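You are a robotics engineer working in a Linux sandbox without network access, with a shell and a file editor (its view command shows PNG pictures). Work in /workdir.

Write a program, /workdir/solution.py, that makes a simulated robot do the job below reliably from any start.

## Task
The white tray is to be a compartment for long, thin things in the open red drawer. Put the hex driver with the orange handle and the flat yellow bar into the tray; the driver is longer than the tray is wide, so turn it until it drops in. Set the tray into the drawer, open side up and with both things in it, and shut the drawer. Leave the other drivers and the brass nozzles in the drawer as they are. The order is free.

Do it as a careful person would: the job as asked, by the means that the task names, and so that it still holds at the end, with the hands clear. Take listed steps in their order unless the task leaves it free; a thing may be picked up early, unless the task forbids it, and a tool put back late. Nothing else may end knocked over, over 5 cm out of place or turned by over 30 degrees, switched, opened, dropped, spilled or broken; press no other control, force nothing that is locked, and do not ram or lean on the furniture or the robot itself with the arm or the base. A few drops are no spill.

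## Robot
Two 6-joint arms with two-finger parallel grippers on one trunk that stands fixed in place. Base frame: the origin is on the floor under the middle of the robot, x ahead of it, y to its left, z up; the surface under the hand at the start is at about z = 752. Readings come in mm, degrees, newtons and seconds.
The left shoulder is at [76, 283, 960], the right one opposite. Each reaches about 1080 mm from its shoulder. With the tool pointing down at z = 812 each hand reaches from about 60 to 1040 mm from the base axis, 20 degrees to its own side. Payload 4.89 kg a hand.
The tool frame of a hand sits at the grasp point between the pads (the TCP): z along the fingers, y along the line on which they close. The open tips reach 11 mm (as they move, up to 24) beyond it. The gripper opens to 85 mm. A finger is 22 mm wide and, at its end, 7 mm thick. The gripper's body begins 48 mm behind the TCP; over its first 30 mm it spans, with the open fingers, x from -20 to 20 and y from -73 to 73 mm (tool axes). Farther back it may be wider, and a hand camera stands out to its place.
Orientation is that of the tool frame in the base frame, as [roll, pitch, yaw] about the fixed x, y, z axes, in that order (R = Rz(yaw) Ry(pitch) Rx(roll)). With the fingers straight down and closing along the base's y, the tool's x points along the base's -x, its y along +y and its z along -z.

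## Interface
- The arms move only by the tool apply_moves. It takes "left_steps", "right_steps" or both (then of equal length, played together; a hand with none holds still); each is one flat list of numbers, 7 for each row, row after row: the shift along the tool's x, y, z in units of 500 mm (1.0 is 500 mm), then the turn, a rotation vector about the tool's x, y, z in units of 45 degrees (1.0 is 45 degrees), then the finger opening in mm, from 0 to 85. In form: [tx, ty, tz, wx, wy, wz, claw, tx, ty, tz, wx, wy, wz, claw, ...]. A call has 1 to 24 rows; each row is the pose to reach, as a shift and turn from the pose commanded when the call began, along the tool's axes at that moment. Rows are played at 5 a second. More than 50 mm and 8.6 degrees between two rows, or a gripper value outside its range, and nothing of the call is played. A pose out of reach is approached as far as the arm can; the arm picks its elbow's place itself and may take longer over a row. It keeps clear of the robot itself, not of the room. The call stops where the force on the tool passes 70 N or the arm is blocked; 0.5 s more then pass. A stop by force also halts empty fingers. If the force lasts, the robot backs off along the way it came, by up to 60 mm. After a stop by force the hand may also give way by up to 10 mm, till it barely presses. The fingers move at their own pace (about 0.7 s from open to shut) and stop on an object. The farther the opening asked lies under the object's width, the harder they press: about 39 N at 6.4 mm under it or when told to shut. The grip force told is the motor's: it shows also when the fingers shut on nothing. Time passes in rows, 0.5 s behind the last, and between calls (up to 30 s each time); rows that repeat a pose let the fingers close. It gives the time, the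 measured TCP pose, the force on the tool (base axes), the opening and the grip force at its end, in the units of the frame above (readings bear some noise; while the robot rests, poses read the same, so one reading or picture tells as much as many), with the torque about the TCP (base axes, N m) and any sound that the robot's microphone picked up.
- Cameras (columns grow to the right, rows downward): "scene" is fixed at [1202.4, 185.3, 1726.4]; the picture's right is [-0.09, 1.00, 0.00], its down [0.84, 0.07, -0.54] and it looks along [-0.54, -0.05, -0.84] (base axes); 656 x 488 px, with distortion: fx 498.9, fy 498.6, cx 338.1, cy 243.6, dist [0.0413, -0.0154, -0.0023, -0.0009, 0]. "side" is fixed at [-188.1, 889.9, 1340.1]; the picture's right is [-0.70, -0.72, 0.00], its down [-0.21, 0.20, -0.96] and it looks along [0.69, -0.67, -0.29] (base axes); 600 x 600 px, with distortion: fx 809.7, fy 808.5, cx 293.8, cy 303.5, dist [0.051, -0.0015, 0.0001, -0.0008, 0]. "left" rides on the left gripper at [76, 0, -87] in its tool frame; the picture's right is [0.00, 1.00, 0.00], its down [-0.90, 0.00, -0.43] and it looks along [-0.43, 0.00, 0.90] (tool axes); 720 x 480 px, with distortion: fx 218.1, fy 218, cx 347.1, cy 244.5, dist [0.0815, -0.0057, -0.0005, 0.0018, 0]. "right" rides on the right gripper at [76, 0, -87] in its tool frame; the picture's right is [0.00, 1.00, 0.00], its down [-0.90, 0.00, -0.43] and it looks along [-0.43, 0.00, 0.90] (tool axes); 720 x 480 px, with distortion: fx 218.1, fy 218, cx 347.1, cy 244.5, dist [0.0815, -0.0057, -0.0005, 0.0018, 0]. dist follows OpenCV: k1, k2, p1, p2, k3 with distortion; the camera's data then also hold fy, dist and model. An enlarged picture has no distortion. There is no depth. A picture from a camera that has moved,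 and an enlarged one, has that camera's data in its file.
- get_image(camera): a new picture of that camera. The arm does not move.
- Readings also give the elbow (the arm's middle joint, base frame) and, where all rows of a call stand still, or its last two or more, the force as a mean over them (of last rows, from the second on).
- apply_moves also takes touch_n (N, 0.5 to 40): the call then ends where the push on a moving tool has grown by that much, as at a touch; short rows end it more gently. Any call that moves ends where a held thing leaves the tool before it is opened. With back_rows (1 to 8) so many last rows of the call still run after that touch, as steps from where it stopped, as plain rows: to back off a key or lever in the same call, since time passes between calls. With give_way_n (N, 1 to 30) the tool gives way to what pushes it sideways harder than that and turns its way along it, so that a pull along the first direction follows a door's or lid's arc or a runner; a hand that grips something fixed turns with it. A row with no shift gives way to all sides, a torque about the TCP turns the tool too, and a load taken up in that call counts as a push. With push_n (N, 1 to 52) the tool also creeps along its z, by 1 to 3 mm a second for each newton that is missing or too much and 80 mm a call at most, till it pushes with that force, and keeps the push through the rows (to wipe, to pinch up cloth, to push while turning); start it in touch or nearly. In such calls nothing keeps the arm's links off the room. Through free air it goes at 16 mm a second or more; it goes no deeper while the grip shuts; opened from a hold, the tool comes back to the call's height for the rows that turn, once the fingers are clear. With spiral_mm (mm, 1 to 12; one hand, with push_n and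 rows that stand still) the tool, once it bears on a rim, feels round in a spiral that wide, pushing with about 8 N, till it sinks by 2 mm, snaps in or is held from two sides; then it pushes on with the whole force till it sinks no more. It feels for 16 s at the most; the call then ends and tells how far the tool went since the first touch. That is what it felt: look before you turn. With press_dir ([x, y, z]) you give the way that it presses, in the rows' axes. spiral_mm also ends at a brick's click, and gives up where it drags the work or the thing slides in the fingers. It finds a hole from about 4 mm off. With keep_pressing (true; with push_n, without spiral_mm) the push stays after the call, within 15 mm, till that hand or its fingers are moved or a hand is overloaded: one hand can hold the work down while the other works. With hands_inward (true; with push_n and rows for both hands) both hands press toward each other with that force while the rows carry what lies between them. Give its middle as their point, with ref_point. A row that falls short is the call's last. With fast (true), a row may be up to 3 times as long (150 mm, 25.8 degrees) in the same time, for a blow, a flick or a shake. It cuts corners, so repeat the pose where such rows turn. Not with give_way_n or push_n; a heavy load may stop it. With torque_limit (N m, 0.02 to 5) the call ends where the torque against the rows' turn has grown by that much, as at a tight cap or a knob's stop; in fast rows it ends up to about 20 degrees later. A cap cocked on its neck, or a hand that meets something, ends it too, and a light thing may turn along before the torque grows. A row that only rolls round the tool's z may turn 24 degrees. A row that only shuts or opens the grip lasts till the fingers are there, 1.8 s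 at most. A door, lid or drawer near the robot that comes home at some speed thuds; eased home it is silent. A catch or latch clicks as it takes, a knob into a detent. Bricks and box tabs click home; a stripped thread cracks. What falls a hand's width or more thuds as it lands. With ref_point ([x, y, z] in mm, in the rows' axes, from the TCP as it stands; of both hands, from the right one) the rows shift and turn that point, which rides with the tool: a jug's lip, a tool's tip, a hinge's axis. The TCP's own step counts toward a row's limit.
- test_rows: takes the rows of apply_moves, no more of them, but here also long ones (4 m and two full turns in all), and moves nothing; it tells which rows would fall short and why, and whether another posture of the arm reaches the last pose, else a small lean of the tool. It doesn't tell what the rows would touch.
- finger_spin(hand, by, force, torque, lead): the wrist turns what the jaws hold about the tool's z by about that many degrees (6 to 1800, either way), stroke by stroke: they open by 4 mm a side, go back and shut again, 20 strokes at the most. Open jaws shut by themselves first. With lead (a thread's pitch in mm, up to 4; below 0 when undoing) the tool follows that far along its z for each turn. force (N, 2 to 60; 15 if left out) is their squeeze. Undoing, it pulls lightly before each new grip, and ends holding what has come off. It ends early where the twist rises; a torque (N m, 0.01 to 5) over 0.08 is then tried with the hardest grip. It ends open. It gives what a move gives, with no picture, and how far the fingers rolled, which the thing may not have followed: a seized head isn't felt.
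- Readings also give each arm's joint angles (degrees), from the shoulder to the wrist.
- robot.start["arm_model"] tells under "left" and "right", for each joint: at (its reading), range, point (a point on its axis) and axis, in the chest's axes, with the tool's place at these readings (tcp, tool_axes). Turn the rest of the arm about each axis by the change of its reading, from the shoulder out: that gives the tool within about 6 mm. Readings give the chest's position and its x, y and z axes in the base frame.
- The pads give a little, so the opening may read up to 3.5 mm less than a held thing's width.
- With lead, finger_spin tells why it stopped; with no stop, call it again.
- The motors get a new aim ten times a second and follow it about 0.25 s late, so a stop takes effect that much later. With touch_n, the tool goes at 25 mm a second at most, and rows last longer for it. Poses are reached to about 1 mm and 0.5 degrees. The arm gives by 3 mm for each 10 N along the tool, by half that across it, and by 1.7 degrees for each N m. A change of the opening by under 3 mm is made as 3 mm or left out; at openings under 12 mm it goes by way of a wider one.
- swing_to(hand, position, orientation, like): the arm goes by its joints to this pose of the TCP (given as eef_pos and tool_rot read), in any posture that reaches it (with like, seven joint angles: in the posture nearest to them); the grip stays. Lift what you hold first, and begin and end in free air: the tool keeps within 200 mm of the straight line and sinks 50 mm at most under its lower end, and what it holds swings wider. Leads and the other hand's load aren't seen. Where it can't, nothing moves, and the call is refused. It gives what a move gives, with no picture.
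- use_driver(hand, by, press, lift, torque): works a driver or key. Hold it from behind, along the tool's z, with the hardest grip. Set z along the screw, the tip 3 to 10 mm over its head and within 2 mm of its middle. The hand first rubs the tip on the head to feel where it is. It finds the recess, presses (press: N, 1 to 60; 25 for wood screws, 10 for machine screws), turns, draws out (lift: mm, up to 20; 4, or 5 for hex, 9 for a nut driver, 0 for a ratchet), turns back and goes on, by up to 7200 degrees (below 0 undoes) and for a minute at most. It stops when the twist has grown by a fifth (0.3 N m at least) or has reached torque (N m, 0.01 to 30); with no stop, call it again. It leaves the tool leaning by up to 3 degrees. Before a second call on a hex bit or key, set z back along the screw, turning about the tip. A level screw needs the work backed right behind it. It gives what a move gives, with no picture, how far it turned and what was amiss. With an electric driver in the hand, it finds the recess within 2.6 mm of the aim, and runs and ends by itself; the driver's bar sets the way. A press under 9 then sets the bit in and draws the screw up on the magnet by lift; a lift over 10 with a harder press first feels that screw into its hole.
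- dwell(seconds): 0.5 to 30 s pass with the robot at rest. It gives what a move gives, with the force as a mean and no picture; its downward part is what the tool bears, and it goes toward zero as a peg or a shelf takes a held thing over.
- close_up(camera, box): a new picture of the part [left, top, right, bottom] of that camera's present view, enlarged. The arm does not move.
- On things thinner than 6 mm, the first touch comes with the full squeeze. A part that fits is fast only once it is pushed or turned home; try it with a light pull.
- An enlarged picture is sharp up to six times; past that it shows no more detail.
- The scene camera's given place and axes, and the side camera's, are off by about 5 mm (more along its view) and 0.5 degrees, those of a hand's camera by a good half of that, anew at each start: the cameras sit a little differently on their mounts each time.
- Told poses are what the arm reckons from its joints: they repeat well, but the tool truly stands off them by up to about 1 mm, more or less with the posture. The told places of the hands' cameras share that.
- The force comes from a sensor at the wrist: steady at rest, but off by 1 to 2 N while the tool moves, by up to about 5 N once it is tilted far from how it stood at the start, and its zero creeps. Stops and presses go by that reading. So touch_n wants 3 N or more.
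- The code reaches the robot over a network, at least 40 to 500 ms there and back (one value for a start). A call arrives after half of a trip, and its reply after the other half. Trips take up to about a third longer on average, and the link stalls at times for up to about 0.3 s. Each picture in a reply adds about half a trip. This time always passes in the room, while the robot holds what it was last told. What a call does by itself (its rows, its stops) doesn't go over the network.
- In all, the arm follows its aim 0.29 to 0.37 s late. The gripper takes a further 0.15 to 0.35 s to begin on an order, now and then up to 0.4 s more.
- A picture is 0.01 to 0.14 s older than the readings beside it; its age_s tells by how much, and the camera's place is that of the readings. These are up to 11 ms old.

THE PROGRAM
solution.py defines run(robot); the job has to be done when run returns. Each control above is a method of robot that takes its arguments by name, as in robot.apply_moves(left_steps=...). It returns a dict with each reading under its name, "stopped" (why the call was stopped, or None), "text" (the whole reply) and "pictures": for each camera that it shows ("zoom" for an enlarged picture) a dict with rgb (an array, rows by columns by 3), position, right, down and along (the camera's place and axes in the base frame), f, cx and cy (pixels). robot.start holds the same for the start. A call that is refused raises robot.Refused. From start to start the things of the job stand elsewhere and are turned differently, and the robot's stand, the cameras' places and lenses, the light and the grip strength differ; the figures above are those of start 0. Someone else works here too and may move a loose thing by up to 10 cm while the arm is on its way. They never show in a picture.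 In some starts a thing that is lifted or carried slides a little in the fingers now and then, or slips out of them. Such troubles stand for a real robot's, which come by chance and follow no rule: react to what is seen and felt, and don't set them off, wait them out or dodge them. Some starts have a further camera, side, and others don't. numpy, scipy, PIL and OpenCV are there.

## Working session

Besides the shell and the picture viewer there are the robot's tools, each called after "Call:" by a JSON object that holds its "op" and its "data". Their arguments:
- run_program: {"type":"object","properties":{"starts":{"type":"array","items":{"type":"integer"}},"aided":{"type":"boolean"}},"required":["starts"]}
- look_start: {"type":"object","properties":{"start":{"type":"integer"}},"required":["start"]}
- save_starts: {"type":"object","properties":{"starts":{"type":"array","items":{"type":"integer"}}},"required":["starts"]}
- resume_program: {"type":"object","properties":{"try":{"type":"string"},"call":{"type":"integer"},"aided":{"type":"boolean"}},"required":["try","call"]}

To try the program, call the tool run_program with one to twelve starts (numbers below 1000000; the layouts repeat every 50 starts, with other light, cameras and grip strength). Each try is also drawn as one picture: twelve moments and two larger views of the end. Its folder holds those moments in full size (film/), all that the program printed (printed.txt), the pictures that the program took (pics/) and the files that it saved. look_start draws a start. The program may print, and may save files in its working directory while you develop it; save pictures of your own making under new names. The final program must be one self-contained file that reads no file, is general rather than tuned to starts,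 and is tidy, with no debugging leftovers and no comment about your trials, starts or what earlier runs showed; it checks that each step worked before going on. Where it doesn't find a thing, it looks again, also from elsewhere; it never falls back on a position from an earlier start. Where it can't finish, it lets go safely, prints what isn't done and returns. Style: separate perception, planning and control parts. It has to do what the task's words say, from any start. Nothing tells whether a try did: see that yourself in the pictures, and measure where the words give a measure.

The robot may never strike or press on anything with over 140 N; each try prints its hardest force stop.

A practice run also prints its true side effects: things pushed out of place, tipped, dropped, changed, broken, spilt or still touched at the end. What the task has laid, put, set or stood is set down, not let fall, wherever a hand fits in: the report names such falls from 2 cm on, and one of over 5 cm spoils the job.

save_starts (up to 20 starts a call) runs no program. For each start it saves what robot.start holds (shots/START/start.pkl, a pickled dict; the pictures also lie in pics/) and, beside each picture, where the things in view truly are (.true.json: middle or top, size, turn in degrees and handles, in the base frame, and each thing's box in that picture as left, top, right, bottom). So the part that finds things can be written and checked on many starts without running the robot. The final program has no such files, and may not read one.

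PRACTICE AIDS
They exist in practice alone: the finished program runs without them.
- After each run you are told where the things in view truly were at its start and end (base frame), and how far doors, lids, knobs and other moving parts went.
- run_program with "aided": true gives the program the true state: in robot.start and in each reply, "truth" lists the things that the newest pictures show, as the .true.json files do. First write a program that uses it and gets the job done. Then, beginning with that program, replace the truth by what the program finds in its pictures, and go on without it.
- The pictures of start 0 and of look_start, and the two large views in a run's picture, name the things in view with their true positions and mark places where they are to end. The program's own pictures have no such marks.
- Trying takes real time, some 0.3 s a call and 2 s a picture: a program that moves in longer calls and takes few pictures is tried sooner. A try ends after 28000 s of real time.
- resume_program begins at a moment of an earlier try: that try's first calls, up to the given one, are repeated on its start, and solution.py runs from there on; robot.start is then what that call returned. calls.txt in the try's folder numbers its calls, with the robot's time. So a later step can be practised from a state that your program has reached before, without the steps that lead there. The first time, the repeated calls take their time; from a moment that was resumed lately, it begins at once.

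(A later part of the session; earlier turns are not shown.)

```bash
cd /workdir; cat src/10_see.py
```

```text
# ======================================================================================
# Perception: pictures
# ======================================================================================

CLOSE_RANGE = 300.0   # from nearer than this, one picture tells a thing's height and tilt


def ramp(values, low, high):
    return np.clip((values - low) / (high - low), 0, 1)


def colour_maps(rgb):
    """For each colour, how much of it every pixel shows, from 0 to 1."""
    rgb = cv2.GaussianBlur(np.float32(rgb), (0, 0), 0.7)
    hue = cv2.cvtColor(rgb, cv2.COLOR_RGB2HSV)[..., 0]
    high, low = rgb.max(2), rgb.min(2)
    red, green, blue = np.moveaxis(rgb / (high[..., None] + 12), -1, 0)
    vivid, warmth = (high - low) / (high + 12), red - blue

    def hues(first, last):
        return ramp(np.abs(wrap(hue - (first + last) / 2)), (last - first) / 2 + 2, (last - first) / 2 - 2)

    yellow = ramp(np.minimum(red, green) - blue - np.abs(red - green), 0.19, 0.40)
    woody = hues(16, 70) * ramp(vivid, 0.6, 0.5) * ramp(high, 70, 100) * ramp(yellow, 0.6, 0.3)
    samples = warmth[(woody > 0.5) & (warmth > 0.11)]
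    wood_warmth = np.median(samples) if samples.size > 0.03 * warmth.size else 0.25
    warm = ramp(warmth, 0.15 * wood_warmth, 0.8 * wood_warmth)
    return {"orange": hues(17, 46) * ramp(vivid, 0.40, 0.68),
            "yellow": yellow,
            "red": hues(-20, 18) * ramp(vivid, 0.40, 0.70),
            "vivid": ramp(vivid, 0.25, 0.50) * ramp(high, 25, 45),
            "wood": woody * warm,
            "grey": (1 - warm) * ramp(vivid, 0.35, 0.2) * ramp(high, 60, 90),
            "white": low / 255,
            "dark": 1 - high / 255}


class Camera:
    """Where a picture was taken from, and its lens."""

    def __init__(self, picture):
        self.pose = frame(*picture["position"])
        axes = np.transpose([picture["right"], picture["down"], picture["along"]])
        self.pose[:3, :3] = Rotation.from_matrix(axes).as_matrix()
        self.focal = np.array([picture["f"], picture.get("fy", picture["f"])])
        self.centre = np.array([picture["cx"], picture["cy"]])
        self.distortion = picture.get("dist", (0.0,) * 5)
        self.size = np.array(picture["rgb"].shape[1::-1])

    @property
    def position(self):
        return self.pose[:3, 3]

    def project(self, points):
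        """Pixels; those of points far off to the side or behind lie well outside the picture."""
        x, y, depth = np.moveaxis((points - self.position) @ self.pose[:3, :3], -1, 0)
        depth = np.maximum(depth, np.hypot(x, y) / 2.4 + 1e-6)
        x, y = x / depth, y / depth
        (k1, k2, p1, p2, k3), square = self.distortion, x * x + y * y
        gain = 1 + square * (k1 + square * (k2 + square * k3))
        return self.centre + self.focal * np.stack([x * gain + 2 * p1 * x * y + p2 * (square + 2 * x * x),
                                                    y * gain + 2 * p2 * x * y + p1 * (square + 2 * y * y)], -1)

    def grain(self, points):
        """The mm that a pixel spans at each point."""
        return np.abs((points - self.position) @ self.pose[:3, 2]) / self.focal[0]

    def box_around(self, points):
        """The part of the picture, of the picture's own shape, that holds the points."""
        pixels = np.clip(self.project(points), 0, self.size)
        half = self.size / 2 * np.clip(np.max(np.ptp(pixels, axis=0) / self.size), 0.2, 1.0)
        middle = np.clip((pixels.min(0) + pixels.max(0)) / 2, half, self.size - half)
        return [int(value) for value in (*(middle - half), *(middle + half))]


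class View(Camera):
    """A picture with its camera, and the spheres of the robot that may stand in its way."""

    def __init__(self, picture):
        super().__init__(picture)
        self.maps = colour_maps(picture["rgb"])
        self.spheres = ()

    def sample(self, colour, pixels):
        values = cv2.remap(self.maps[colour], np.float32(pixels).reshape(-1, *pixels.shape[-2:]), None,
                           cv2.INTER_LINEAR, borderMode=cv2.BORDER_REPLICATE)
        return values.reshape(pixels.shape[:-1])

    def shown(self, colour, points):
        return self.sample(colour, self.project(points))

    def sees(self, points, boxes=()):
        """Whether points are in the picture, and not behind the robot or one of the boxes."""
        pixels = self.project(points)
        seen = np.all((pixels > 2) & (pixels < self.size - 3), -1)
        rays = np.float32(points[seen] - self.position)
        lengths = np.linalg.norm(rays, axis=1)
        free = np.ones(len(rays), bool)
        for centre, radius in self.spheres:
            centre = np.float32(centre - self.position)
            if centre @ centre > (radius + 12) ** 2:
                along = rays @ centre / lengths
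                nearest = np.clip(along, 0, lengths)
                free &= centre @ centre - nearest * (2 * along - nearest) > (radius + 1.5) ** 2
        for pose, box in boxes:
            origin = transform(inverse(pose), [self.position])[0]
            local = rays @ np.float32(pose[:3, :3]) + 1e-6
            first, second = (np.float32(np.subtract(box[side::2], origin)) / local for side in (0, 1))
            enter, leave = np.minimum(first, second).max(1), np.maximum(first, second).min(1)
            free &= np.maximum(enter, 0) >= np.minimum(leave, 1 - 3 / lengths)
        seen[seen] = free
        return seen


def screens(world, without=(), margin=0.0):
    """The boxes that may hide something from a camera."""
    boxes = [(world.bench, grown(box, 4)) for box in PRINTER] + [(world.bench, (*BENCH_SLAB[:5], BENCH_TOP - 12))]
    boxes += [(world.drawer, box) for box in (DRAWER_FRONT, *DRAWER_BOX[:3])]
    boxes += [(pose, box) for kind, pose in world.things.items() if kind not in without
              for box in kind.parts if box != TRAY.parts[0]]
    return [(pose, grown(box, margin)) for pose, box in boxes]


# ======================================================================================
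# Perception: fitting edges
# ======================================================================================

@dataclass
class Edges:
    """Points on the edges of a convex part, in its frame.  They show as the end of a colour
    or, with `ridge`, as a bright line of that width."""
    points: np.ndarray
    tangents: np.ndarray
    faces: np.ndarray     # the normals of the two faces that meet there
    middles: np.ndarray   # a point inside the part
    colour: str
    ridge: float = 0.0
    swell: float = 1.0    # how far off the true edges the colour may end, all round

    @classmethod
    def of_hulls(cls, colour, *outlines, spacing=3.0):
        rows = []
        for outline in outlines:
            hull = ConvexHull(outline)
            for face, other in zip(np.repeat(range(len(hull.simplices)), 3), hull.neighbors.ravel()):
                normals = hull.equations[[face, other], :3]
                if face < other and normals[0] @ normals[1] < 0.999:
                    a, b = outline[np.intersect1d(hull.simplices[face], hull.simplices[other])]
                    length = np.linalg.norm(b - a)
                    shares = np.linspace(0, 1, int(np.clip(length / spacing, 5, 40)) + 2)[1:-1]
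                    rows += [(a + (b - a) * share, (b - a) / length, normals, outline.mean(0)) for share in shares]
        return cls(*(np.array(column) for column in zip(*rows)), colour)

    def part(self, keep):
        return replace(self, points=self.points[keep], tangents=self.tangents[keep], faces=self.faces[keep],
                       middles=self.middles[keep])


def rim_edges():
    """The tray's rim, which still shows where the ground is as grey as the tray."""
    edges = Edges.of_hulls("white", corners(grown(TRAY.extent, -TRAY.thickness / 2)) + [0, 0, TRAY.thickness / 2])
    return replace(edges.part(edges.points[:, 2] > TRAY.extent[5] - 0.1), ridge=TRAY.thickness, swell=0.01)


def handle_edges():
    """The driver's handle; the black cap covers its rear face."""
    edges = Edges.of_hulls(DRIVER.colour, DRIVER.outline)
    edges.faces[edges.faces[..., 0] < -0.99] = 0
    return edges


def front_edges():
    """The part of the drawer's front that stands above its box; outside, the red goes on."""
    edges = Edges.of_hulls(FRONT.colour, FRONT.outline)
    return edges.part(np.any(edges.points[:, ::2] > FRONT.outline.min(0)[::2] + [15, 0.1], 1))


def bar_edges():
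    """The whole bar; its top alone, for where its sides lie in deep shade; and the bar on its side."""
    length, width, height = BAR.extent[1::2]
    top = (-length, length, -width, width, height - 2, height)
    on_side = (-length, length, -height / 2, height / 2, 0, 2 * width)
    return [Edges.of_hulls(BAR.colour, corners(box)) for box in (BAR.extent, top, on_side)]


EDGES = {TRAY: [Edges.of_hulls(TRAY.colour, TRAY.outline), rim_edges()], DRIVER: [handle_edges()],
         BAR: bar_edges(), FRONT: [front_edges()]}


@dataclass
class Sighting:
    pose: np.ndarray
    score: float = 0.0       # the share of the edges in sight that lie where they should
    share: float = 0.0       # the share of its outline that is in sight
    spread: float = np.inf   # how unsure its place is


def outline_in_sight(view, edges, pose, boxes):
    """The edges that bound the thing in this view and are not hidden, and their share."""
    points = transform(pose, edges.points)
    facing = np.einsum("nfi,ni->nf", edges.faces @ pose[:3, :3].T, view.position - points) > 0
    bounding = (facing[:, 0] != facing[:, 1]) | bool(edges.ridge)
    seen = bounding & view.sees(points, boxes)
    return edges.part(seen), seen.sum() / max(bounding.sum(), 1)


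def find_edges(view, edges, pose, reach, swell=0.0):
    """For each edge point: the normal in the picture, how many pixels along it the edge
    was found (NaN if not), and the mm that a pixel spans there."""
    points = transform(pose, edges.points)
    pixels, grain = view.project(points), view.grain(points)
    along = view.project(points + edges.tangents @ pose[:3, :3].T) - pixels
    normals = along[:, ::-1] * [1, -1] / (np.linalg.norm(along, axis=1, keepdims=True) + 1e-9)
    inward = view.project(points + 0.1 * (transform(pose, edges.middles) - points)) - pixels
    normals *= -np.sign(np.sum(normals * inward, 1))[:, None]
    pixels += normals * (swell / grain)[:, None]
    shares = np.linspace(-1, 1, 41)
    span = np.maximum(reach / grain, 3.0)[:, None]

    def profile(lead):
        return view.sample(edges.colour, pixels[:, None] + (shares * span + lead)[..., None] * normals[:, None])

    if edges.ridge:
        half = (edges.ridge / 2 / grain)[:, None]
        middle = (profile(-half / 2) + profile(half / 2)) / 2
        response = 4 * np.sqrt(np.maximum(middle - profile(-half - 2), 0) * np.maximum(middle - profile(half + 2), 0))
    else:
        step = np.maximum(span / 16, 1.3)
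        response = profile(-step) - profile(step)
    best = np.argmax(response * np.exp(-0.7 * shares ** 2), 1)
    peak = response[np.arange(len(best)), best]
    weights = np.maximum(response - 0.6 * peak[:, None], 0) * (np.abs(np.arange(len(shares)) - best[:, None]) <= 7)
    offsets = span[:, 0] * (weights @ shares) / (weights.sum(1) + 1e-9)
    return normals, np.where(peak > 0.16, offsets, np.nan), grain


def nudged(pose, change):
    """The pose after a shift (mm) and a turn (degrees) in its own frame."""
    step = frame(*change[:3])
    step[:3, :3] = Rotation.from_rotvec(change[3:], degrees=True).as_matrix()
    return pose @ step


def fit_edges(view, edges, guess, leeway, boxes=(), farthest=12.0):
    """Move a pose until its edges lie on those of the picture.  `leeway` tells how far
    it may be expected to shift and turn along each of its own axes."""
    free = np.flatnonzero(leeway)
    axes, values = np.eye(6)[free], np.zeros(len(free) + 1)   # the last is the swell
    stiffness = np.diag(np.append(np.take(leeway, free), edges.swell) ** -2.0)
    for reach in (farthest, *np.geomspace(farthest, 2.5, 6), 2.5):
        change = values[:-1] @ axes
        pose = nudged(guess, change)
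        outline, share = outline_in_sight(view, edges, pose, boxes)
        if len(outline.points) < 12:
            return Sighting(guess)
        normals, offsets, grain = find_edges(view, outline, pose, reach, values[-1])
        found = np.isfinite(offsets)
        if found.sum() < 10:
            return Sighting(guess)
        points, normals, offsets, grain = (column[found] for column in (outline.points, normals, offsets, grain))
        pixels = view.project(transform(pose, points))
        shifted = [view.project(transform(nudged(guess, change + 0.1 * axis), points)) for axis in axes]
        slopes = np.column_stack([*np.sum((shifted - pixels) * normals, 2) / 0.1, 1 / grain])
        noise, step = np.hypot(1.0, 0.7 / grain), np.zeros(len(values))
        for tolerance in np.geomspace(reach, max(reach / 5, 0.6), 5):
            misses = (offsets - slopes @ step) / np.hypot(0.8, tolerance / grain)
            weighted = slopes.T / (noise * (1 + misses ** 2)) ** 2
            information = weighted @ slopes + stiffness
            step = np.linalg.solve(information, weighted @ offsets - stiffness @ values)
        values += step
    level = np.flatnonzero(free < 2)
    spread = np.linalg.eigvalsh(information[np.ix_(level, level)]).min() ** -0.5
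    score = np.sum(np.abs(misses) < 1.5) / len(found) * (abs(values[-1]) < 1.5 + np.median(grain))
    return Sighting(nudged(guess, values[:-1] @ axes), score, share, spread)


def track(view, choices, guess, boxes, leeway=(15, 15, 0, 0, 0, 10), farthest=12.0):
    """The fit of one of the sets of edges near a pose, the first unless another is clearly
    better; None if the thing is not clearly there."""
    best = None
    for edges in choices:
        seen = fit_edges(view, edges, guess, leeway, boxes, farthest)
        if seen.spread < 2 and seen.score > (0.6 if best is None else best.score + 0.08):
            best = seen
    return best


def camera_shift(view, tool, opening):
    """How far a hand's camera truly sits from its told place, in the tool's frame, judged
    by where it sees the open fingers; None if they do not show clearly."""
    half, tip = opening / 2, float(tip_reach(opening))
    pads = [corners((-FINGER_HALF_WIDTH, FINGER_HALF_WIDTH, side * half, side * (half + FINGER_TIP), tip - 28, tip))
            for side in (-1, 1)]
    edges = Edges.of_hulls("dark", *pads, spacing=1.5)
    inner = (np.abs(edges.points[:, 1]) < half + 0.1) | (edges.points[:, 2] > tip - 0.1)
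    edges = replace(edges.part(inner), swell=0.01)
    fits = [fit_edges(view, edges, tool @ frame(x), (9, 9, 9, 0, 0, 0)) for x in (0, -6, 6)]
    seen = max(fits, key=lambda seen: seen.score)
    return -(inverse(tool) @ seen.pose)[:3, 3] if seen.score > 0.8 else None


def driver_way(view, pose, boxes):
    """Above 0 if the driver's black cap and its shaft show at the ends where the pose has
    them, and below 0 if they show the other way round."""
    cap = np.stack(grid((-72, -75, -78), (-5, 0, 5), (9, 16)), 1)
    shaft = np.stack(grid(np.arange(24, 71, 5), np.arange(-9, 10), (9.5,)), 1).reshape(10, -1, 3)
    evidence = []
    for way in (pose, pose @ OTHER_WAY):
        points = transform(way, cap)
        dark = np.quantile(view.shown("dark", points), 0.8) if view.sees(points, boxes).mean() > 0.7 else 0.4
        points = transform(way, shaft)
        rows = view.sees(points, boxes).all(1)
        steel = 0.15
        if rows.sum() > 2:
            across = np.median((2 * view.shown("dark", points) + view.shown("grey", points))[rows], 0)
            steel = min(across[4:-4].max() - across[[0, -1]].max(), 0.4)
        evidence.append(dark + steel)
    return evidence[0] - evidence[1]


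def in_line_of_sight(view, kind, seen, pose):
    """The pose, shifted level so that the thing's middle shows in the view where it does at `seen`."""
    former, middle = (transform(way, kind.outline).mean(0) for way in (seen, pose))
    ray = view.position - former
    return frame(*former - middle + ray * (middle[2] - former[2]) / ray[2]) @ pose


def see_propped(view, world, kind, guess, boxes):
    """The fit of a tool that lies on the tray's rim or across another thing; None if it does not."""
    floor, fits = world.ground_under(guess)[2], []
    for height in (0, 11, 22):
        seen = Sighting(in_line_of_sight(view, kind, guess, levelled(guess, floor + height)))
        for _ in range(3):
            rest = world.resting(kind, seen.pose)
            seen = rest[2, 3] > floor + TRAY_FLOOR + 2 and track(
                view, EDGES[kind], in_line_of_sight(view, kind, seen.pose, rest), boxes, (15, 15, 2, 8, 2, 10))
            if not seen:
                break
        else:
            fits.append(seen)
    return max(fits, key=lambda seen: seen.score, default=None)


def settle(view, world, kind, guess, known_way=True):
    """Fit a thing that lies about near a pose.  It is taken to lie flat unless it clearly does not."""
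    boxes = screens(world, without=(kind,))
    floor = world.ground_under(guess)[2]
    near = np.linalg.norm(guess[:3, 3] - view.position) < CLOSE_RANGE
    loose = np.multiply((15, 15, 6, 4 * (kind is TRAY), 6, 10), (1, 1, near, near, near, 1))
    seen = track(view, EDGES[kind], guess, boxes, loose)
    if not seen and kind is not TRAY:
        seen = see_propped(view, world, kind, guess, boxes)
    if seen and kind is DRIVER and driver_way(view, seen.pose, boxes) < (-0.25 if known_way else 0):
        seen = track(view, EDGES[kind], seen.pose @ OTHER_WAY, boxes, loose)
    if not seen:
        return None
    floor += TRAY_FLOOR * (kind is not TRAY and world.over_tray(seen.pose))
    raised = seen.pose[2, 3] > floor + (2 if tilt_of(seen.pose) > 2.8 else 7)
    flat = track(view, EDGES[kind], levelled(seen.pose, floor), boxes, farthest=8.0)
    if kind is TRAY:
        askew = seen if raised or seen.score < 0.75 else None
    elif raised or min(seen.score, seen.share) < 0.75 or world.meets_wall(kind, seen.pose):
        askew = see_propped(view, world, kind, seen.pose, boxes)
    else:
        askew = None
    if askew and (not flat or world.meets_wall(kind, flat.pose) or askew.score > flat.score + 0.12
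                  or askew.score > flat.score - 0.05 and askew.share > flat.share + 0.25):
        return askew
    return flat or replace(seen, pose=levelled(seen.pose, floor))


def see_in_hand(view, kind, guess):
    """The pose of a thing that hangs from the fingers; None if it is not clearly there.
    It can slide and turn between the pads, but hardly in any other way."""
    fits = [track(view, EDGES[kind], guess @ frame(x), (), (12, 1.5, 4, 0, 6, 1.5)) for x in (0, -16, 16)]
    seen = max(filter(None, fits), key=lambda seen: seen.score * seen.share, default=None)
    return None if seen is None else seen.pose


# ======================================================================================
# Perception: searching
# ======================================================================================

class Patch:
    """A level grid of points, on which a picture is laid out as if seen from above."""

    def __init__(self, pose, area, z, cell=2.5):
        self.pose, self.cell = pose @ frame(area[0], area[2], z), cell
        x, y = np.meshgrid(np.arange(0, area[1] - area[0], cell), np.arange(0, area[3] - area[2], cell))
        self.points = transform(self.pose, np.stack([x, y, 0 * x], -1))

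    def in_sight(self, view, boxes):
        coarse = view.sees(self.points[::2, ::2], boxes)
        return coarse.repeat(2, 0).repeat(2, 1)[:self.points.shape[0], :self.points.shape[1]]

    def place(self, column, row, yaw):
        return self.pose @ frame(column * self.cell, row * self.cell, 0, yaw)

    def blobs(self, mask, narrowest, floor):
        """The pose, half length and half width of each blob in a mask, without thin lines."""
        mask = cv2.morphologyEx(np.uint8(mask), cv2.MORPH_OPEN, np.ones((round(narrowest / self.cell),) * 2, np.uint8))
        for contour in cv2.findContours(mask, cv2.RETR_EXTERNAL, cv2.CHAIN_APPROX_SIMPLE)[0]:
            middle, sides, yaw = cv2.minAreaRect(contour)
            pose = levelled(self.place(*middle, yaw + 90 * (sides[0] < sides[1])), floor)
            yield pose, (max(sides) + 1) * self.cell / 2, (min(sides) + 1) * self.cell / 2


def stencil(half_size, yaw, cell, ridge):
    """Weights that answer with 1 to a turned rectangle of +1 among -1, or to its border."""
    count = int((np.hypot(*half_size) + 20) / cell)
    x, y = np.meshgrid(*[np.arange(-count, count + 1) * cell] * 2)
    depth = (half_size - np.abs(transform(turn("z", -yaw), np.stack([x, y, 0 * x], -1))[..., :2])).min(-1)
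    weights = (1 - (depth / 4) ** 2) * np.exp(-depth ** 2 / 32) if ridge else depth * np.exp(-depth ** 2 / 110)
    return np.float32(weights / np.where(weights > 0, 2 * weights[weights > 0].sum(), -2 * weights[weights < 0].sum()))


def rough_poses(patch, evidence, kind, yaws, ridge=False, count=3):
    """The few places on the patch where the evidence looks most like the thing's outline."""
    low, high = kind.outline.min(0)[:2], kind.outline.max(0)[:2]
    stencils = [stencil((high - low - ridge * kind.thickness) / 2, yaw, patch.cell, ridge) for yaw in yaws]
    answers = np.array([cv2.filter2D(np.float32(evidence), -1, weights, borderType=cv2.BORDER_CONSTANT)
                        for weights in stencils])
    best, poses = answers.max(0), []
    while len(poses) < count and best.max() > (0.08 if ridge else 0.2):
        row, column = np.unravel_index(np.argmax(best), best.shape)
        poses.append(patch.place(column, row, yaws[np.argmax(answers[:, row, column])]) @ frame(*-(low + high) / 2))
        cv2.circle(best, (int(column), int(row)), int(25 / patch.cell), 0.0, -1)
    return poses


def search(view, world, kind, share=0.7):
    """Find a thing anywhere on the bench or in the drawer; None if the view does not show that share of it."""
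    sightings, grounds = [], [(world.bench, WORK_AREA, BENCH_TOP), (world.drawer, DRAWER_INSIDE, DRAWER_FLOOR)]
    if kind is not TRAY and TRAY in world.things and world.on_bench(TRAY):   # it may jut out over the edge
        grounds.append((levelled(world.things[TRAY], 0), TRAY.extent[:4], BENCH_TOP))
    for pose, area, floor in grounds:
        ridge = kind is TRAY and floor == DRAWER_FLOOR
        patch = Patch(pose, grown(area, 20), floor + kind.extent[5] * (1.0 if ridge else 0.55), 1.5 if ridge else 2.5)
        shown = view.shown("white" if ridge else kind.colour, patch.points)
        if ridge:
            shown = ramp(cv2.morphologyEx(shown, cv2.MORPH_TOPHAT, np.ones((5, 5), np.uint8)), 0.02, 0.12)
        evidence = (2 * shown - 1) * patch.in_sight(view, screens(world, without=(kind,)))
        for guess in rough_poses(patch, evidence, kind, np.arange(0, 180, 3 if ridge else 6), ridge):
            if floor == DRAWER_FLOOR or (inverse(world.bench) @ guess)[0, 3] > -15 or world.over_tray(guess):
                sightings.append(settle(view, world, kind, levelled(guess, floor), known_way=False))
    return max((seen for seen in sightings if seen and seen.score > 0.7 and seen.share > share),
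               key=lambda seen: seen.score * seen.share, default=None)


def find_drawer(views):
    """The pose of the open drawer before the robot, from its red front with the pale inside
    behind it; None if no view shows it."""
    def near_and_open(pose):
        points = transform(pose, np.stack(grid((45, 90, 135), np.arange(-200, 201, 25), DRAWER_BOX[0][5]), 1)[None])
        pale = np.concatenate([view.shown("grey", points)[view.sees(points)] for view in views])
        return np.hypot(*pose[:2, 3]) < 620 and len(pale) > 20 and pale.mean() > 0.6

    patch = Patch(frame(), (-200, 760, -800, 800), DRAWER_FRONT[5], 4.0)
    seen = np.array([patch.in_sight(view, ()) for view in views])
    red = np.array([2 * view.shown("red", patch.points) - 1 for view in views])
    fronts = rough_poses(patch, np.sum(red * seen, 0) / seen.sum(0).clip(1), FRONT, np.arange(0, 180, 3), count=40)
    guesses = [levelled(front, 0) @ way for front in fronts for way in (frame(), frame(FRONT.thickness, yaw=180))]
    for guess in itertools.islice(filter(near_and_open, guesses), 3):
        fits = [track(view, EDGES[FRONT], guess, (), farthest=28.0) for view in views]
        fits = [(fit.pose, np.hypot(fit.spread, (distance(view.pose, guess @ frame(z=BENCH_TOP)) / CLOSE_RANGE) ** 2))
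                for fit, view in zip(fits, views) if fit]
        if fits:
            changes = [(*pose[:2, 3], 0, yaw_of(pose)) for pose in inverse(guess) @ [pose for pose, _ in fits]]
            return guess @ frame(*np.average(changes, 0, [doubt ** -2 for _, doubt in fits]))
    return None


def find_bench(views, drawer):
    """The bench's pose, from where its wood begins above the drawer; None if no view shows it."""
    x, y = np.meshgrid(np.arange(30.0, 440), np.arange(-200, 201, 20))
    total = np.zeros(x.shape[1])
    for view in views:
        behind = transform(inverse(drawer), [view.position])[0, 0] > x
        points = transform(drawer, np.stack([x, y, np.where(behind, BENCH_TOP, BENCH_SLAB[4])], -1))
        step = cv2.filter2D(view.shown("wood", points), -1, np.float32([np.sign(np.arange(-12, 13)) / 12]))
        answer = np.mean(step * view.sees(points), 0)
        total += answer / view.grain(points).mean() * (answer.max() > 0.3)
    return drawer @ frame(x[0, np.argmax(total)]) if total.max() > 0 else None


def apart_from_things(patch, world):
    """Where on the patch none of the job's things lies."""
    apart = np.ones(patch.points.shape[:2], bool)
    for kind, pose in world.things.items():
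        apart &= ~inside(transform(inverse(pose), patch.points), grown(kind.extent, 14))
    return apart


def bare_bench(view, patch):
    """Where on the patch the view shows wood, or glare that fades into wood."""
    wood, white = view.shown("wood", patch.points) > 0.25, view.shown("white", patch.points)
    smooth = cv2.morphologyEx(white, cv2.MORPH_GRADIENT, np.ones((3, 3), np.uint8)) < 0.06
    regions = cv2.connectedComponents(np.uint8(smooth), connectivity=4)[1]
    woody = np.bincount(regions.ravel(), wood.ravel()) > 0.15 * np.bincount(regions.ravel())
    return wood | (woody[regions] & smooth & (white > 0.6))


def find_clutter(views, world):
    """Boxes around whatever else lies on the bench: where no view shows it bare."""
    patch = Patch(world.bench, np.add(WORK_AREA, (12, 0, 0, 0)), BENCH_TOP + 6)
    boxes = screens(world, margin=4.0)
    seen = np.array([patch.in_sight(view, boxes) for view in views])
    bare = np.array([bare_bench(view, patch) for view in views])
    taken = seen.any(0) & ~(seen & bare).any(0) & apart_from_things(patch, world)
    return [(pose, (-length, length, -width, width, 0, CLUTTER_HEIGHT))
            for pose, length, width in patch.blobs(taken, 14, BENCH_TOP)]


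def find_contents(view, world):
    """Boxes around the other drivers and the nozzles in the drawer."""
    patch = Patch(world.drawer, DRAWER_INSIDE, DRAWER_FLOOR + 10, 1.5)
    boxes = screens(world, margin=5.0)
    taken = (view.shown("vivid", patch.points) > 0.5) & patch.in_sight(view, boxes) & apart_from_things(patch, world)
    contents = []
    for pose, length, width in patch.blobs(taken, 4.5, DRAWER_FLOOR):
        if length > 30:
            pose = pose @ frame(-DRIVER.outline[:, 0].mean())
            contents.append((pose if driver_way(view, pose, boxes) > 0 else pose @ OTHER_WAY, DRIVER.extent))
        else:
            contents.append((pose, (-length, length, -width, width, 0, 22)))
    return contents
```

```bash
cd /workdir; ls runs/029_start3812 runs/029_start3812/pics | head -100; cat runs/029_start3812/printed.txt; sed -n 70,150p runs/029_start3812/calls.txt | cut -c1-220; cat dev/spy.py; cat dev/fuzz.py
```

```text
runs/029_start3812:
calls.txt
film
film.png
pics
printed.txt
solution.py

runs/029_start3812/pics:
000_left.json
000_left.png
000_right.json
000_right.png
000_scene.json
000_scene.png
000_side.json
000_side.png
004_left.json
004_left.png
007_left.json
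007_left.png
008_zoom.json
008_zoom.png
012_left.json
012_left.png
013_zoom.json
013_zoom.png
015_zoom.json
015_zoom.png
022_zoom.json
022_zoom.png
035_zoom.json
035_zoom.png
039_zoom.json
039_zoom.png
046_zoom.json
046_zoom.png
052_left.json
052_left.png
053_zoom.json
053_zoom.png
056_zoom.json
056_zoom.png
062_zoom.json
062_zoom.png
064_zoom.json
064_zoom.png
071_zoom.json
071_zoom.png
075_zoom.json
075_zoom.png
081_zoom.json
081_zoom.png
083_zoom.json
083_zoom.png
089_zoom.json
089_zoom.png
092_zoom.json
092_zoom.png
098_zoom.json
098_zoom.png
104_right.json
104_right.png
105_zoom.json
105_zoom.png
107_right.json
107_right.png
108_scene.json
108_scene.png
110_right.json
110_right.png
111_zoom.json
111_zoom.png
114_right.json
114_right.png
115_zoom.json
115_zoom.png
119_zoom.json
119_zoom.png
124_zoom.json
124_zoom.png
125_left.json
125_left.png
128_left.json
128_left.png
130_left.json
130_left.png
131_scene.json
131_scene.png
133_left.json
133_left.png
134_right.json
134_right.png
135_left.json
135_left.png
139_left.json
139_left.png
140_side.json
140_side.png
145_left.json
Setback: the left hand did not get through (stopped in row 6 (left hand): the held thing left the tool; the commanded pose is now the measured one).
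Setback: the right hand did not get through (stopped in row 7 (right hand): the held thing left the tool; the commanded pose is now the measured one).
Setback: the tray cannot be seen where expected.
Setback: the driver does not stay put.
Setback: the driver does not stay put.
Setback: the driver does not stay put.
Setback: the driver does not stay put.
Setback: the driver does not stay put.
Setback: the driver does not stay put.
Setback: the driver does not stay put.
Setback: the driver does not stay put.
Setback: the driver does not stay put.
Setback: the driver does not stay put.
Setback: the driver does not stay put.
Setback: the driver does not stay put.
Setback: the driver does not stay put.
Gave up: too many moves were needed. Not done: the driver is not in the tray; the bar is not in the tray; the tray is not in the drawer; the drawer is not shut.
70 149.8 s apply_moves
71 149.9 s close_up
72 151.7 s apply_moves
73 154.1 s apply_moves
74 156.0 s apply_moves
75 158.0 s apply_moves
76 158.2 s close_up
77 161.1 s apply_moves
78 162.7 s apply_moves
79 165.0 s apply_moves
80 169.1 s apply_moves
81 169.3 s get_image
82 170.6 s close_up
83 175.7 s apply_moves
84 175.9 s get_image
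85 177.2 s get_image
86 184.1 s apply_moves
87 184.3 s get_image
88 186.3 s close_up
89 188.1 s apply_moves
90 188.3 s get_image
91 190.0 s close_up
92 196.7 s apply_moves
93 201.5 s apply_moves
94 201.7 s close_up
95 204.7 s apply_moves
96 207.3 s apply_moves
97 208.6 s apply_moves
98 210.7 s apply_moves
99 210.8 s close_up
100 211.2 s get_image
101 215.0 s apply_moves
102 215.1 s get_image
103 221.1 s apply_moves
104 221.3 s get_image
105 222.4 s get_image
106 227.4 s apply_moves
107 227.6 s get_image
108 228.5 s get_image
109 229.3 s get_image
110 234.0 s apply_moves
111 238.2 s apply_moves
112 238.4 s get_image
113 239.4 s get_image
114 244.2 s apply_moves
115 248.6 s apply_moves
116 252.8 s apply_moves
117 253.0 s get_image
118 258.1 s apply_moves
119 262.4 s apply_moves
120 262.6 s get_image
121 267.2 s apply_moves
122 267.5 s get_image
123 272.6 s apply_moves
124 272.7 s get_image
125 277.4 s apply_moves
126 282.3 s apply_moves
127 282.5 s get_image
128 288.4 s apply_moves
129 293.5 s apply_moves
130 293.7 s get_image
131 299.7 s apply_moves
132 304.0 s apply_moves
133 304.2 s get_image
134 307.8 s apply_moves
135 308.0 s get_image
136 309.3 s close_up
137 313.8 s apply_moves
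138 313.9 s close_up
139 317.0 s apply_moves
140 319.9 s apply_moves
141 322.4 s apply_moves
142 323.8 s apply_moves
143 325.7 s apply_moves
144 325.8 s close_up
145 326.1 s get_image
146 330.8 s apply_moves
147 331.0 s close_up
148 334.1 s apply_moves
149 336.8 s apply_moves
150 339.4 s apply_moves


# ---- development only ----
import time as _time
import pickle as _pk
import builtins as _bi
np.set_printoptions(suppress=True, precision=1, linewidth=200)
_truth = {}
_logf = open('log.txt', 'w')
def _log(*a): _bi.print(*a, file=_logf, flush=True)
_printed = [0]
def print(*a):
    _log(*a); _printed[0] += 1
    if _printed[0] < 6 or not a[0].startswith('Setback'): _bi.print(*a)
_names = {'sorting tray': TRAY, 'hex driver': DRIVER, 'test bar': BAR}
class _Spy:
    def __init__(s, robot): s._r = robot; s.n = 0; s.t = 0; s.keep(robot.start)
    def keep(s, r):
        s.t = r.get('time_s', s.t)
        t = r.get('truth'); t = t['things'] if isinstance(t, dict) else t
        if t and r.get('pictures'):
            _truth.clear()
            for x in t:
                if x['name'] in _names: _truth.setdefault(_names[x['name']], []).append(x)
    def __getattr__(s, a):
        f = getattr(s._r, a)
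        if a in ('start', 'Refused'): return f
        def g(**k):
            r = f(**k); s.n += 1; s.keep(r)
            if a == 'apply_moves':
                h = 'left' if 'left_steps' in k else 'right'
                ex = [l for l in r['text'].split('\n') if not l.startswith(('left', 'right', 'chest', 'time', 'hardest press', 'stops so far'))]
                ex = [e.replace('the force on the tool changed by as much as was asked; the commanded pose now li', 'TOUCH|').split('|')[0] for e in ex]
                if ex or 'push_n' in k: _log(f'   #{s.n} t{s.t} {h}', r[h + '_eef_pos'], 'F', r[h + '_contact_force'], 'gap', r[h + '_finger_gap'], [e[:140] for e in ex])
            return r
        return g
def _err(kind, pose):
    c = transform(pose, [(0, 0, kind.extent[5] / 2)])[0]
    o = f'{kind.name} {c} yaw {yaw_of(pose):.1f} tilt {tilt_of(pose):.1f}'
    if kind in _truth:
        x = min(_truth[kind], key=lambda x: np.linalg.norm(c - x['centre']))
        e = (c - x['centre']) @ pose[:3, :3]
        o += f"  ERR {e} yaw {wrap(yaw_of(pose) - x['yaw'], 360 if kind is DRIVER else 180):.1f} tt {x['tilt']}"
    return o
def _wrapf(name, after):
    f = globals()[name]
    def g(*a, **k):
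        r = f(*a, **k); after(r, *a, **k); return r
    globals()[name] = g
_depth = [0]
_init = View.__init__
def _init2(s, picture): _init(s, picture); s.picture = picture
View.__init__ = _init2
_count = [0]
def _world(world):
    return None if world is None else dict(bench=world.bench, drawer=world.drawer, things={k.name: p for k, p in world.things.items()}, clutter=world.clutter, contents=world.contents)
def _dump(what, view, world, kind, guess, r):
    _count[0] += 1
    if _count[0] > 70: return
    pic = dict(view.picture); pic['rgb'] = cv2.imencode('.png', pic['rgb'])[1]
    _pk.dump(dict(what=what, pic=pic, pose=view.pose, spheres=view.spheres, world=_world(world), kind=kind.name, guess=guess, ok=r is not None,
                  truth={k.name: v for k, v in _truth.items()}), open(f'd{_spy.n:03d}_{_count[0]:03d}_{what}_{kind.name}.pkl', 'wb'))
_wrapf('settle', lambda r, view, world, kind, guess, *a, **k: _depth[0] or _dump('settle', view, world, kind, guess, r))
_wrapf('see_in_hand', lambda r, view, kind, guess, *a: _dump('hand', view, None, kind, guess, r))
_search = search
def search(view, world, kind, **k):
    _depth[0] += 1; r = _search(view, world, kind, **k); _depth[0] -= 1; _dump('search', view, world, kind, None, r)
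    _log(f'   #{_spy.n} search', kind.name + ' none' if r is None else _err(kind, r.pose) + f' sc {r.score:.2f} sh {r.share:.2f}'); return r
_wrapf('settle', lambda r, view, world, kind, *a, **k: _depth[0] or _log(f'   #{_spy.n} settle', kind.name + ' none' if r is None else _err(kind, r.pose) + f' sc {r.score:.2f} sh {r.share:.2f}'))
_wrapf('see_in_hand', lambda r, view, kind, guess, *a: _log(f'   #{_spy.n} in hand', kind.name + ' none' if r is None else _err(kind, r) + f' moved {(inverse(guess) @ r)[:3, 3]}'))
_wrapf('camera_shift', lambda r, *a: _log(f'   #{_spy.n} shift', r))
_wrapf('find_drawer', lambda r, *a: _log(f'   #{_spy.n} drawer', None if r is None else (r[:2, 3], round(float(yaw_of(r)), 2))))
_wrapf('find_bench', lambda r, *a: _log(f'   #{_spy.n} bench', None if r is None else r[:2, 3]))
_wrapf('find_clutter', lambda r, v, w: _log('   clutter', [(*(inverse(w.bench) @ p)[:2, 3].astype(int).tolist(), int(b[1]), int(b[3])) for p, b in r]))
_wrapf('find_contents', lambda r, v, w: _log('   contents', [(*(inverse(w.drawer) @ p)[:2, 3].astype(int).tolist(), int(yaw_of(p)), int(b[1]), int(b[3])) for p, b in r]))
def _desc(m, world, arms):
    _pk.dump(_world(world), open(f'w{_spy.n:03d}.pkl', 'wb'))
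    if not m: _log(f'MOVE #{_spy.n} none'); return
    g = m.grasp
    _log(f"MOVE #{_spy.n} t{_spy.t} {g.hand} {g.kind.name} -> {m.goal} tilt {np.degrees(np.arccos(-g.tool[2, 2])):.0f} skew {angle_between(g.tool, g.held):.0f} cant {np.degrees(np.arcsin(g.tool[2, 1])):.0f} at {(g.tool @ frame(z=24))[:2, 3].round(0)} open {g.opening:.0f} bal {int(g.balanced)} cost {g.cost:.0f}")
_wrapf('plan_move', _desc)
_lower = Job.lower
def _lower2(s, hand, kind, goal, *a, **k):
    r = _lower(s, hand, kind, goal, *a, **k); _log(f'   #{_spy.n} lower', r, (s.body.pose(hand) - goal)[:3, 3]); return r
Job.lower = _lower2
_draw = Job.draw_out
def _draw2(s, move):
    _log('   draw from', s.world.things[move.grasp.kind][:3, 3], 'to', move.spots[0][0][:3, 3], 'contact', move.grasp.pick_pose(s.world)[:3, 3]); return _draw(s, move)
Job.draw_out = _draw2
_run = run
def run(robot):
    global _spy
    if 'arm_model' not in robot.start or len(robot.start.get('pictures', ())) < 3:
        _log('resumed', list(robot.start))
        st = robot.start
        if 'arm_model' not in st: st['arm_model'] = _ARM_MODEL
        st['pictures'] = {}
        for c in ('scene', 'right', 'left', 'side'):
            try: st['pictures'][c] = robot.get_image(camera=c)['pictures'][c]
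            except robot.Refused: pass
    _spy = _Spy(robot); t = _time.process_time(); _run(_spy); print(f'calls {_spy.n} time {_spy.t} cpu {round(_time.process_time() - t)}')
_ARM_MODEL = {"left": {"at": [17.96, -4.66, 0.0, 85.43, 80.78, 89.98, 17.98], "range": [[-170.0, 170.0], [-95.0, 112.0], [0.0, 0.0], [2.0, 164.0], [-66.0, 273.0], [-170.0, 170.0], [-175.0, 175.0]], "point": [[60.0, 420.0, 0.0], [17.4, 288.7, 0.0], [17.4, 288.7, 0.0], [25.0, 424.0, 423.6], [393.0, 304.7, 486.5], [353.9, 183.9, 486.5], [449.0, 153.0, 386.5]], "axis": [[0.0, 0.0, -1.0], [0.3084, 0.9513, 0.0], [0.0, 0.0, 0.0], [0.3084, 0.9513, 0.0], [-0.3084, -0.9513, 0.0], [0.9513, -0.3084, 0.0002], [-0.0001, 0.0003, 1.0]], "slides": [False, False, False, False, False, False, False], "tcp": [449.0, 152.9, 244.5], "tool_axes": [[-1.0, -0.0003, -0.0001], [-0.0003, 1.0, -0.0003], [0.0001, -0.0003, -1.0]]}, "right": {"at": [6.49, 3.94, 0.0, 87.55, 91.5, 90.0, 6.5], "range": [[-170.0, 170.0], [-95.0, 112.0], [0.0, 0.0], [2.0, 164.0], [-66.0, 273.0], [-170.0, 170.0], [-175.0, 175.0]], "point": [[60.0, -420.0, 0.0], [44.4, -282.9, 0.0], [44.4, -282.9, 0.0], [88.2, -409.7, 424.0], [477.6, -365.5, 413.8], [463.2, -239.3, 413.8], [562.6, -228.0, 313.8]], "axis": [[0.0, 0.0, 1.0], [-0.113, 0.9936, 0.0], [0.0, 0.0, 0.0], [-0.113, 0.9936, 0.0], [0.113, -0.9936, 0.0], [-0.9936, -0.113, -0.0001], [0.0001, 0.0, -1.0]], "slides": [False, False, False, False, False, False, False], "tcp": [562.6, -228.0, 171.7], "tool_axes": [[-1.0, 0.0002, -0.0001], [0.0002, 1.0, 0.0], [0.0001, 0.0, -1.0]]}}
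import sys, time, pickle, traceback, numpy as np
from sim import lib, true_world, desc
S=lib()
np.set_printoptions(suppress=True,precision=0,linewidth=200)
NOISE=1.0
class Body(S.Body):
    def __init__(s,st,arms):
        s.opening={h:85. for h in S.HANDS}; s.reading=st; s.p={h:S.Body.pose(s,h) for h in S.HANDS}; s.g=dict(s.opening); s.arms=arms; s.thick=0; s.rows=0; s.low=99; s.job=None
    def pose(s,h): return s.p[h]
    def gap(s,h): return s.g[h]
    def play(s,h,poses,**o):
        poses=np.asarray(poses); s.rows+=len(poses)+3
        w=s.job.world
        if s.job.pushing and 'touch_n' in o:
            x=(S.inverse(w.drawer)@poses)[:,0,3]-s.job.pushing[0][0,3]
            if x.max()>w.drawer_gap(): s.p[h]=poses[np.argmax(x>w.drawer_gap())]; return 'touch'
        elif 'touch_n' in o and s.job.floor is not None and poses[-1][2,3]<s.job.floor:
            p=poses[-1].copy(); p[2,3]=s.job.floor; s.p[h]=p; return 'touch'
        if s.arms[h].solve(poses)[0].min()<-6: s.job.log.append('   !! out of reach')
        s.p[h]=poses[-1]; s.g[h]=s.opening[h] or s.thick
class Job(S.Job):
    def __init__(s,st,w):
        s.arms={h:S.Arm(st,h) for h in S.HANDS}; s.body=Body(st,s.arms); s.body.job=s
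        class E: mounts={h:S.inverse(s.body.pose(h))@S.Camera(st['pictures'][h]).pose for h in S.HANDS}
        s.eyes=E; s.world=w; s.last_seen={}; s.looks=[]; s.shut=False; s.surveyed=True; s.log=[]; s.pushing=None; s.floor=None; s.moves=0
        s.look_at(S.transform(w.drawer,[(150,0,812)])[0],440); s.survey_bench()
    def survey_bench(s):
        for x,y in s.OVERVIEWS: s.look_at(S.transform(s.world.bench,[(x,y,900)])[0],400)
        if s.looks: raise S.Stuck('no move')
    def inspect(s,hand,kinds,view=None):
        for k in kinds:
            p=s.world.things[k]; e=np.clip(RNG.normal(0,1,3),-2,2)*[.7,.7,.3]*NOISE
            q=p@S.frame(e[0],e[1],0,e[2])
            if k is S.TRAY: s.world.shift(k,q)
            elif not s.world.within_tray(k) or s.world.wall_gaps(k,q).min()>min(0,s.world.wall_gaps(k,p).min()): s.world.things[k]=q
    def forget(s,k): pass
    def check_hold(s,g,held,also=()):
        if g.balanced: held=S.inverse(S.nudged(np.eye(4),NOISE*np.clip(RNG.normal(0,1,6),-2,2)*[1,.6,.7,0,.3,.2]))@g.held
        s.world=S.moved(s.world,g.kind,s.body.pose(g.hand)@S.inverse(held)); return held,None
    def approach(s,g):
        s.body.thick=0 if g.pins else g.kind.thickness; s.floor=None; s.moves+=1; s.riding=S.riders(s.world,g.kind); s.log.append('   '+desc(S,g)); super().approach(g)
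    def draw_out(s,m):
        s.floor=m.grasp.pick_pose(s.world)[2,3]; super().draw_out(m); s.log[-1]+=f" -> pin {(S.inverse(s.world.bench)@m.spots[0][0])[:2,3]}"
    def lower(s,h,k,goal,slack):
        s.floor=goal[2,3]; return super().lower(h,k,goal,slack)
    def deliver(s,m):
        super().deliver(m); w=s.world; k=m.grasp.kind
        if m.goal=='bench':
            pts=S.transform(w.things[k],[(x,y,z+.5) for x in np.linspace(*k.extent[:2],40) for y in np.linspace(*k.extent[2:4],20) for z in k.extent[4:]])
            if S.Room(w,without=s.riding).clearance(pts[None],floor=900)[0]<0: s.log.append('   !! overlap')
        s.log[-1]+=f" -> {m.goal} {(S.inverse(s.world.bench)@s.world.things[m.grasp.kind])[:2,3]}"
    def shut_drawer(s):
        p=S.plan_push(s.world,s.arms); s.pushing=p and [p[1]]; s.body.thick=0; super().shut_drawer()
def turned(seed,r):
    '''20000..: layout 43 itself with shuffled things; 30000..: any layout's things, seen from a synthetic turned stand'''
    w=true_world(S,43)
    if seed>=30000:
        o=true_world(S,int(r.integers(50))) if seed%2 else true_world(S,43)
        a=r.choice([-45,45,-30,30,-20,20]) if seed>=40000 else r.choice([-45,45])
        base=S.frame(-526+r.uniform(-40,20),283*np.sin(np.radians(a))/.707+r.uniform(-40,40),0,-a)
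        M=S.inverse(base)@S.inverse(o.bench)
        w=S.World(M@o.bench,M@o.drawer,{k:M@p for k,p in o.things.items()},[(M@p,b) for p,b in o.clutter],[(M@p,b) for p,b in o.contents])
    return w
def layout(seed):
    r=np.random.default_rng(seed)
    if seed>=20000: s,w=43,turned(seed,r)
    elif seed<50: s,w=seed,true_world(S,seed)
    else: s=seed%30 if seed<1000 or seed>=10000 else seed%50; w=true_world(S,s)
    if seed>=50:
        for k in list(w.things):
            for _ in range(200):
                a,d=r.uniform(0,6.3),r.uniform(0,100); p=S.frame(*(w.things[k][:3,3]+[d*np.cos(a),d*np.sin(a),0]),r.uniform(0,360))
                pts=S.transform(p,[(x,y,z) for x in np.linspace(*k.extent[:2],24) for y in np.linspace(*k.extent[2:4],9) for z in k.extent[4:]])
                if S.Room(w,without=(k,)).clearance(pts[None],floor=900)[0]>6 and S.transform(S.inverse(w.bench),pts)[:,0].min()>-5 and not (k is not S.TRAY and w.over_tray(p)): w.things[k]=p; break
    if 10000<=seed<20000:
        T=w.things[S.TRAY]
        if seed%3==0:
            T=w.things[S.TRAY]=w.bench@S.frame(r.uniform(5,120),r.uniform(-50,200),900,r.uniform(0,360))
        inn=[S.DRIVER,S.BAR] if seed%2 or seed%3==0 else [[S.DRIVER,S.BAR][r.integers(2)]]
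        for k in inn: del w.things[k]
        for k in inn:
            for _ in range(20000):
                p=T@S.frame(r.uniform(-40,40),r.choice([r.uniform(-49,49),r.uniform(33,49)*r.choice([-1,1])]),3,r.choice([r.uniform(0,360),r.normal(0,8),r.normal(180,8)]))
                if w.wall_gaps(k,p).min()>0 and S.Room(w,without=(k,S.TRAY)).clearance(S.transform(p,k.underside)[None],floor=903)[0]>-1: w.things[k]=p; break
            else: return layout(seed+3000)
    return s,w
def one(seed,verbose=False):
    global RNG; RNG=np.random.default_rng(seed+7)
    s,w=layout(seed); st=pickle.load(open(f'/workdir/shots/{s}/start.pkl','rb'))
    head=f"{seed} bench {w.bench[:2,3]} "+' '.join(f"{k.name} {(S.inverse(w.bench)@p)[:2,3]} {S.yaw_of(p):.0f}" for k,p in w.things.items())+' load '+' '.join(f"{k.name} {p[:2,3]} {S.yaw_of(p):.0f}" for k,p in w.load().items())
    t=time.process_time(); log=[]; S.print=lambda *a: log.append('   '+' '.join(a)); ok=False; j=None
    try:
        j=Job(st,w); j.log=log; j.run(); [j.park(h) for h in S.HANDS]; ok=True
    except (S.Stuck,S.Setback) as e: log.append('   FAIL '+str(e))
    except Exception: log.append(traceback.format_exc())
    t=time.process_time()-t
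    odd=not ok or any('Setback' in l or '!!' in l for l in log) or t>25 or j.moves>6
    if odd or verbose: print(head,'OK' if ok else 'FAILED',f'cpu {t:.0f}\n'+'\n'.join(list(dict.fromkeys(log))[:12]),flush=True)
    return ok,t,j.moves if j else 0
if __name__=='__main__':
    a=sys.argv[1:]; v='-v' in a; a=[x for x in a if x!='-v']
    seeds=sum([list(range(*map(int,x.split(':')))) if ':' in x else [int(x)] for x in a],[])
    R=np.array([one(x,v) for x in seeds]); print('ok',int(R[:,0].sum()),'of',len(R),'cpu',R[:,1].mean().round(1),'moves',np.bincount(R[:,2].astype(int)))
```

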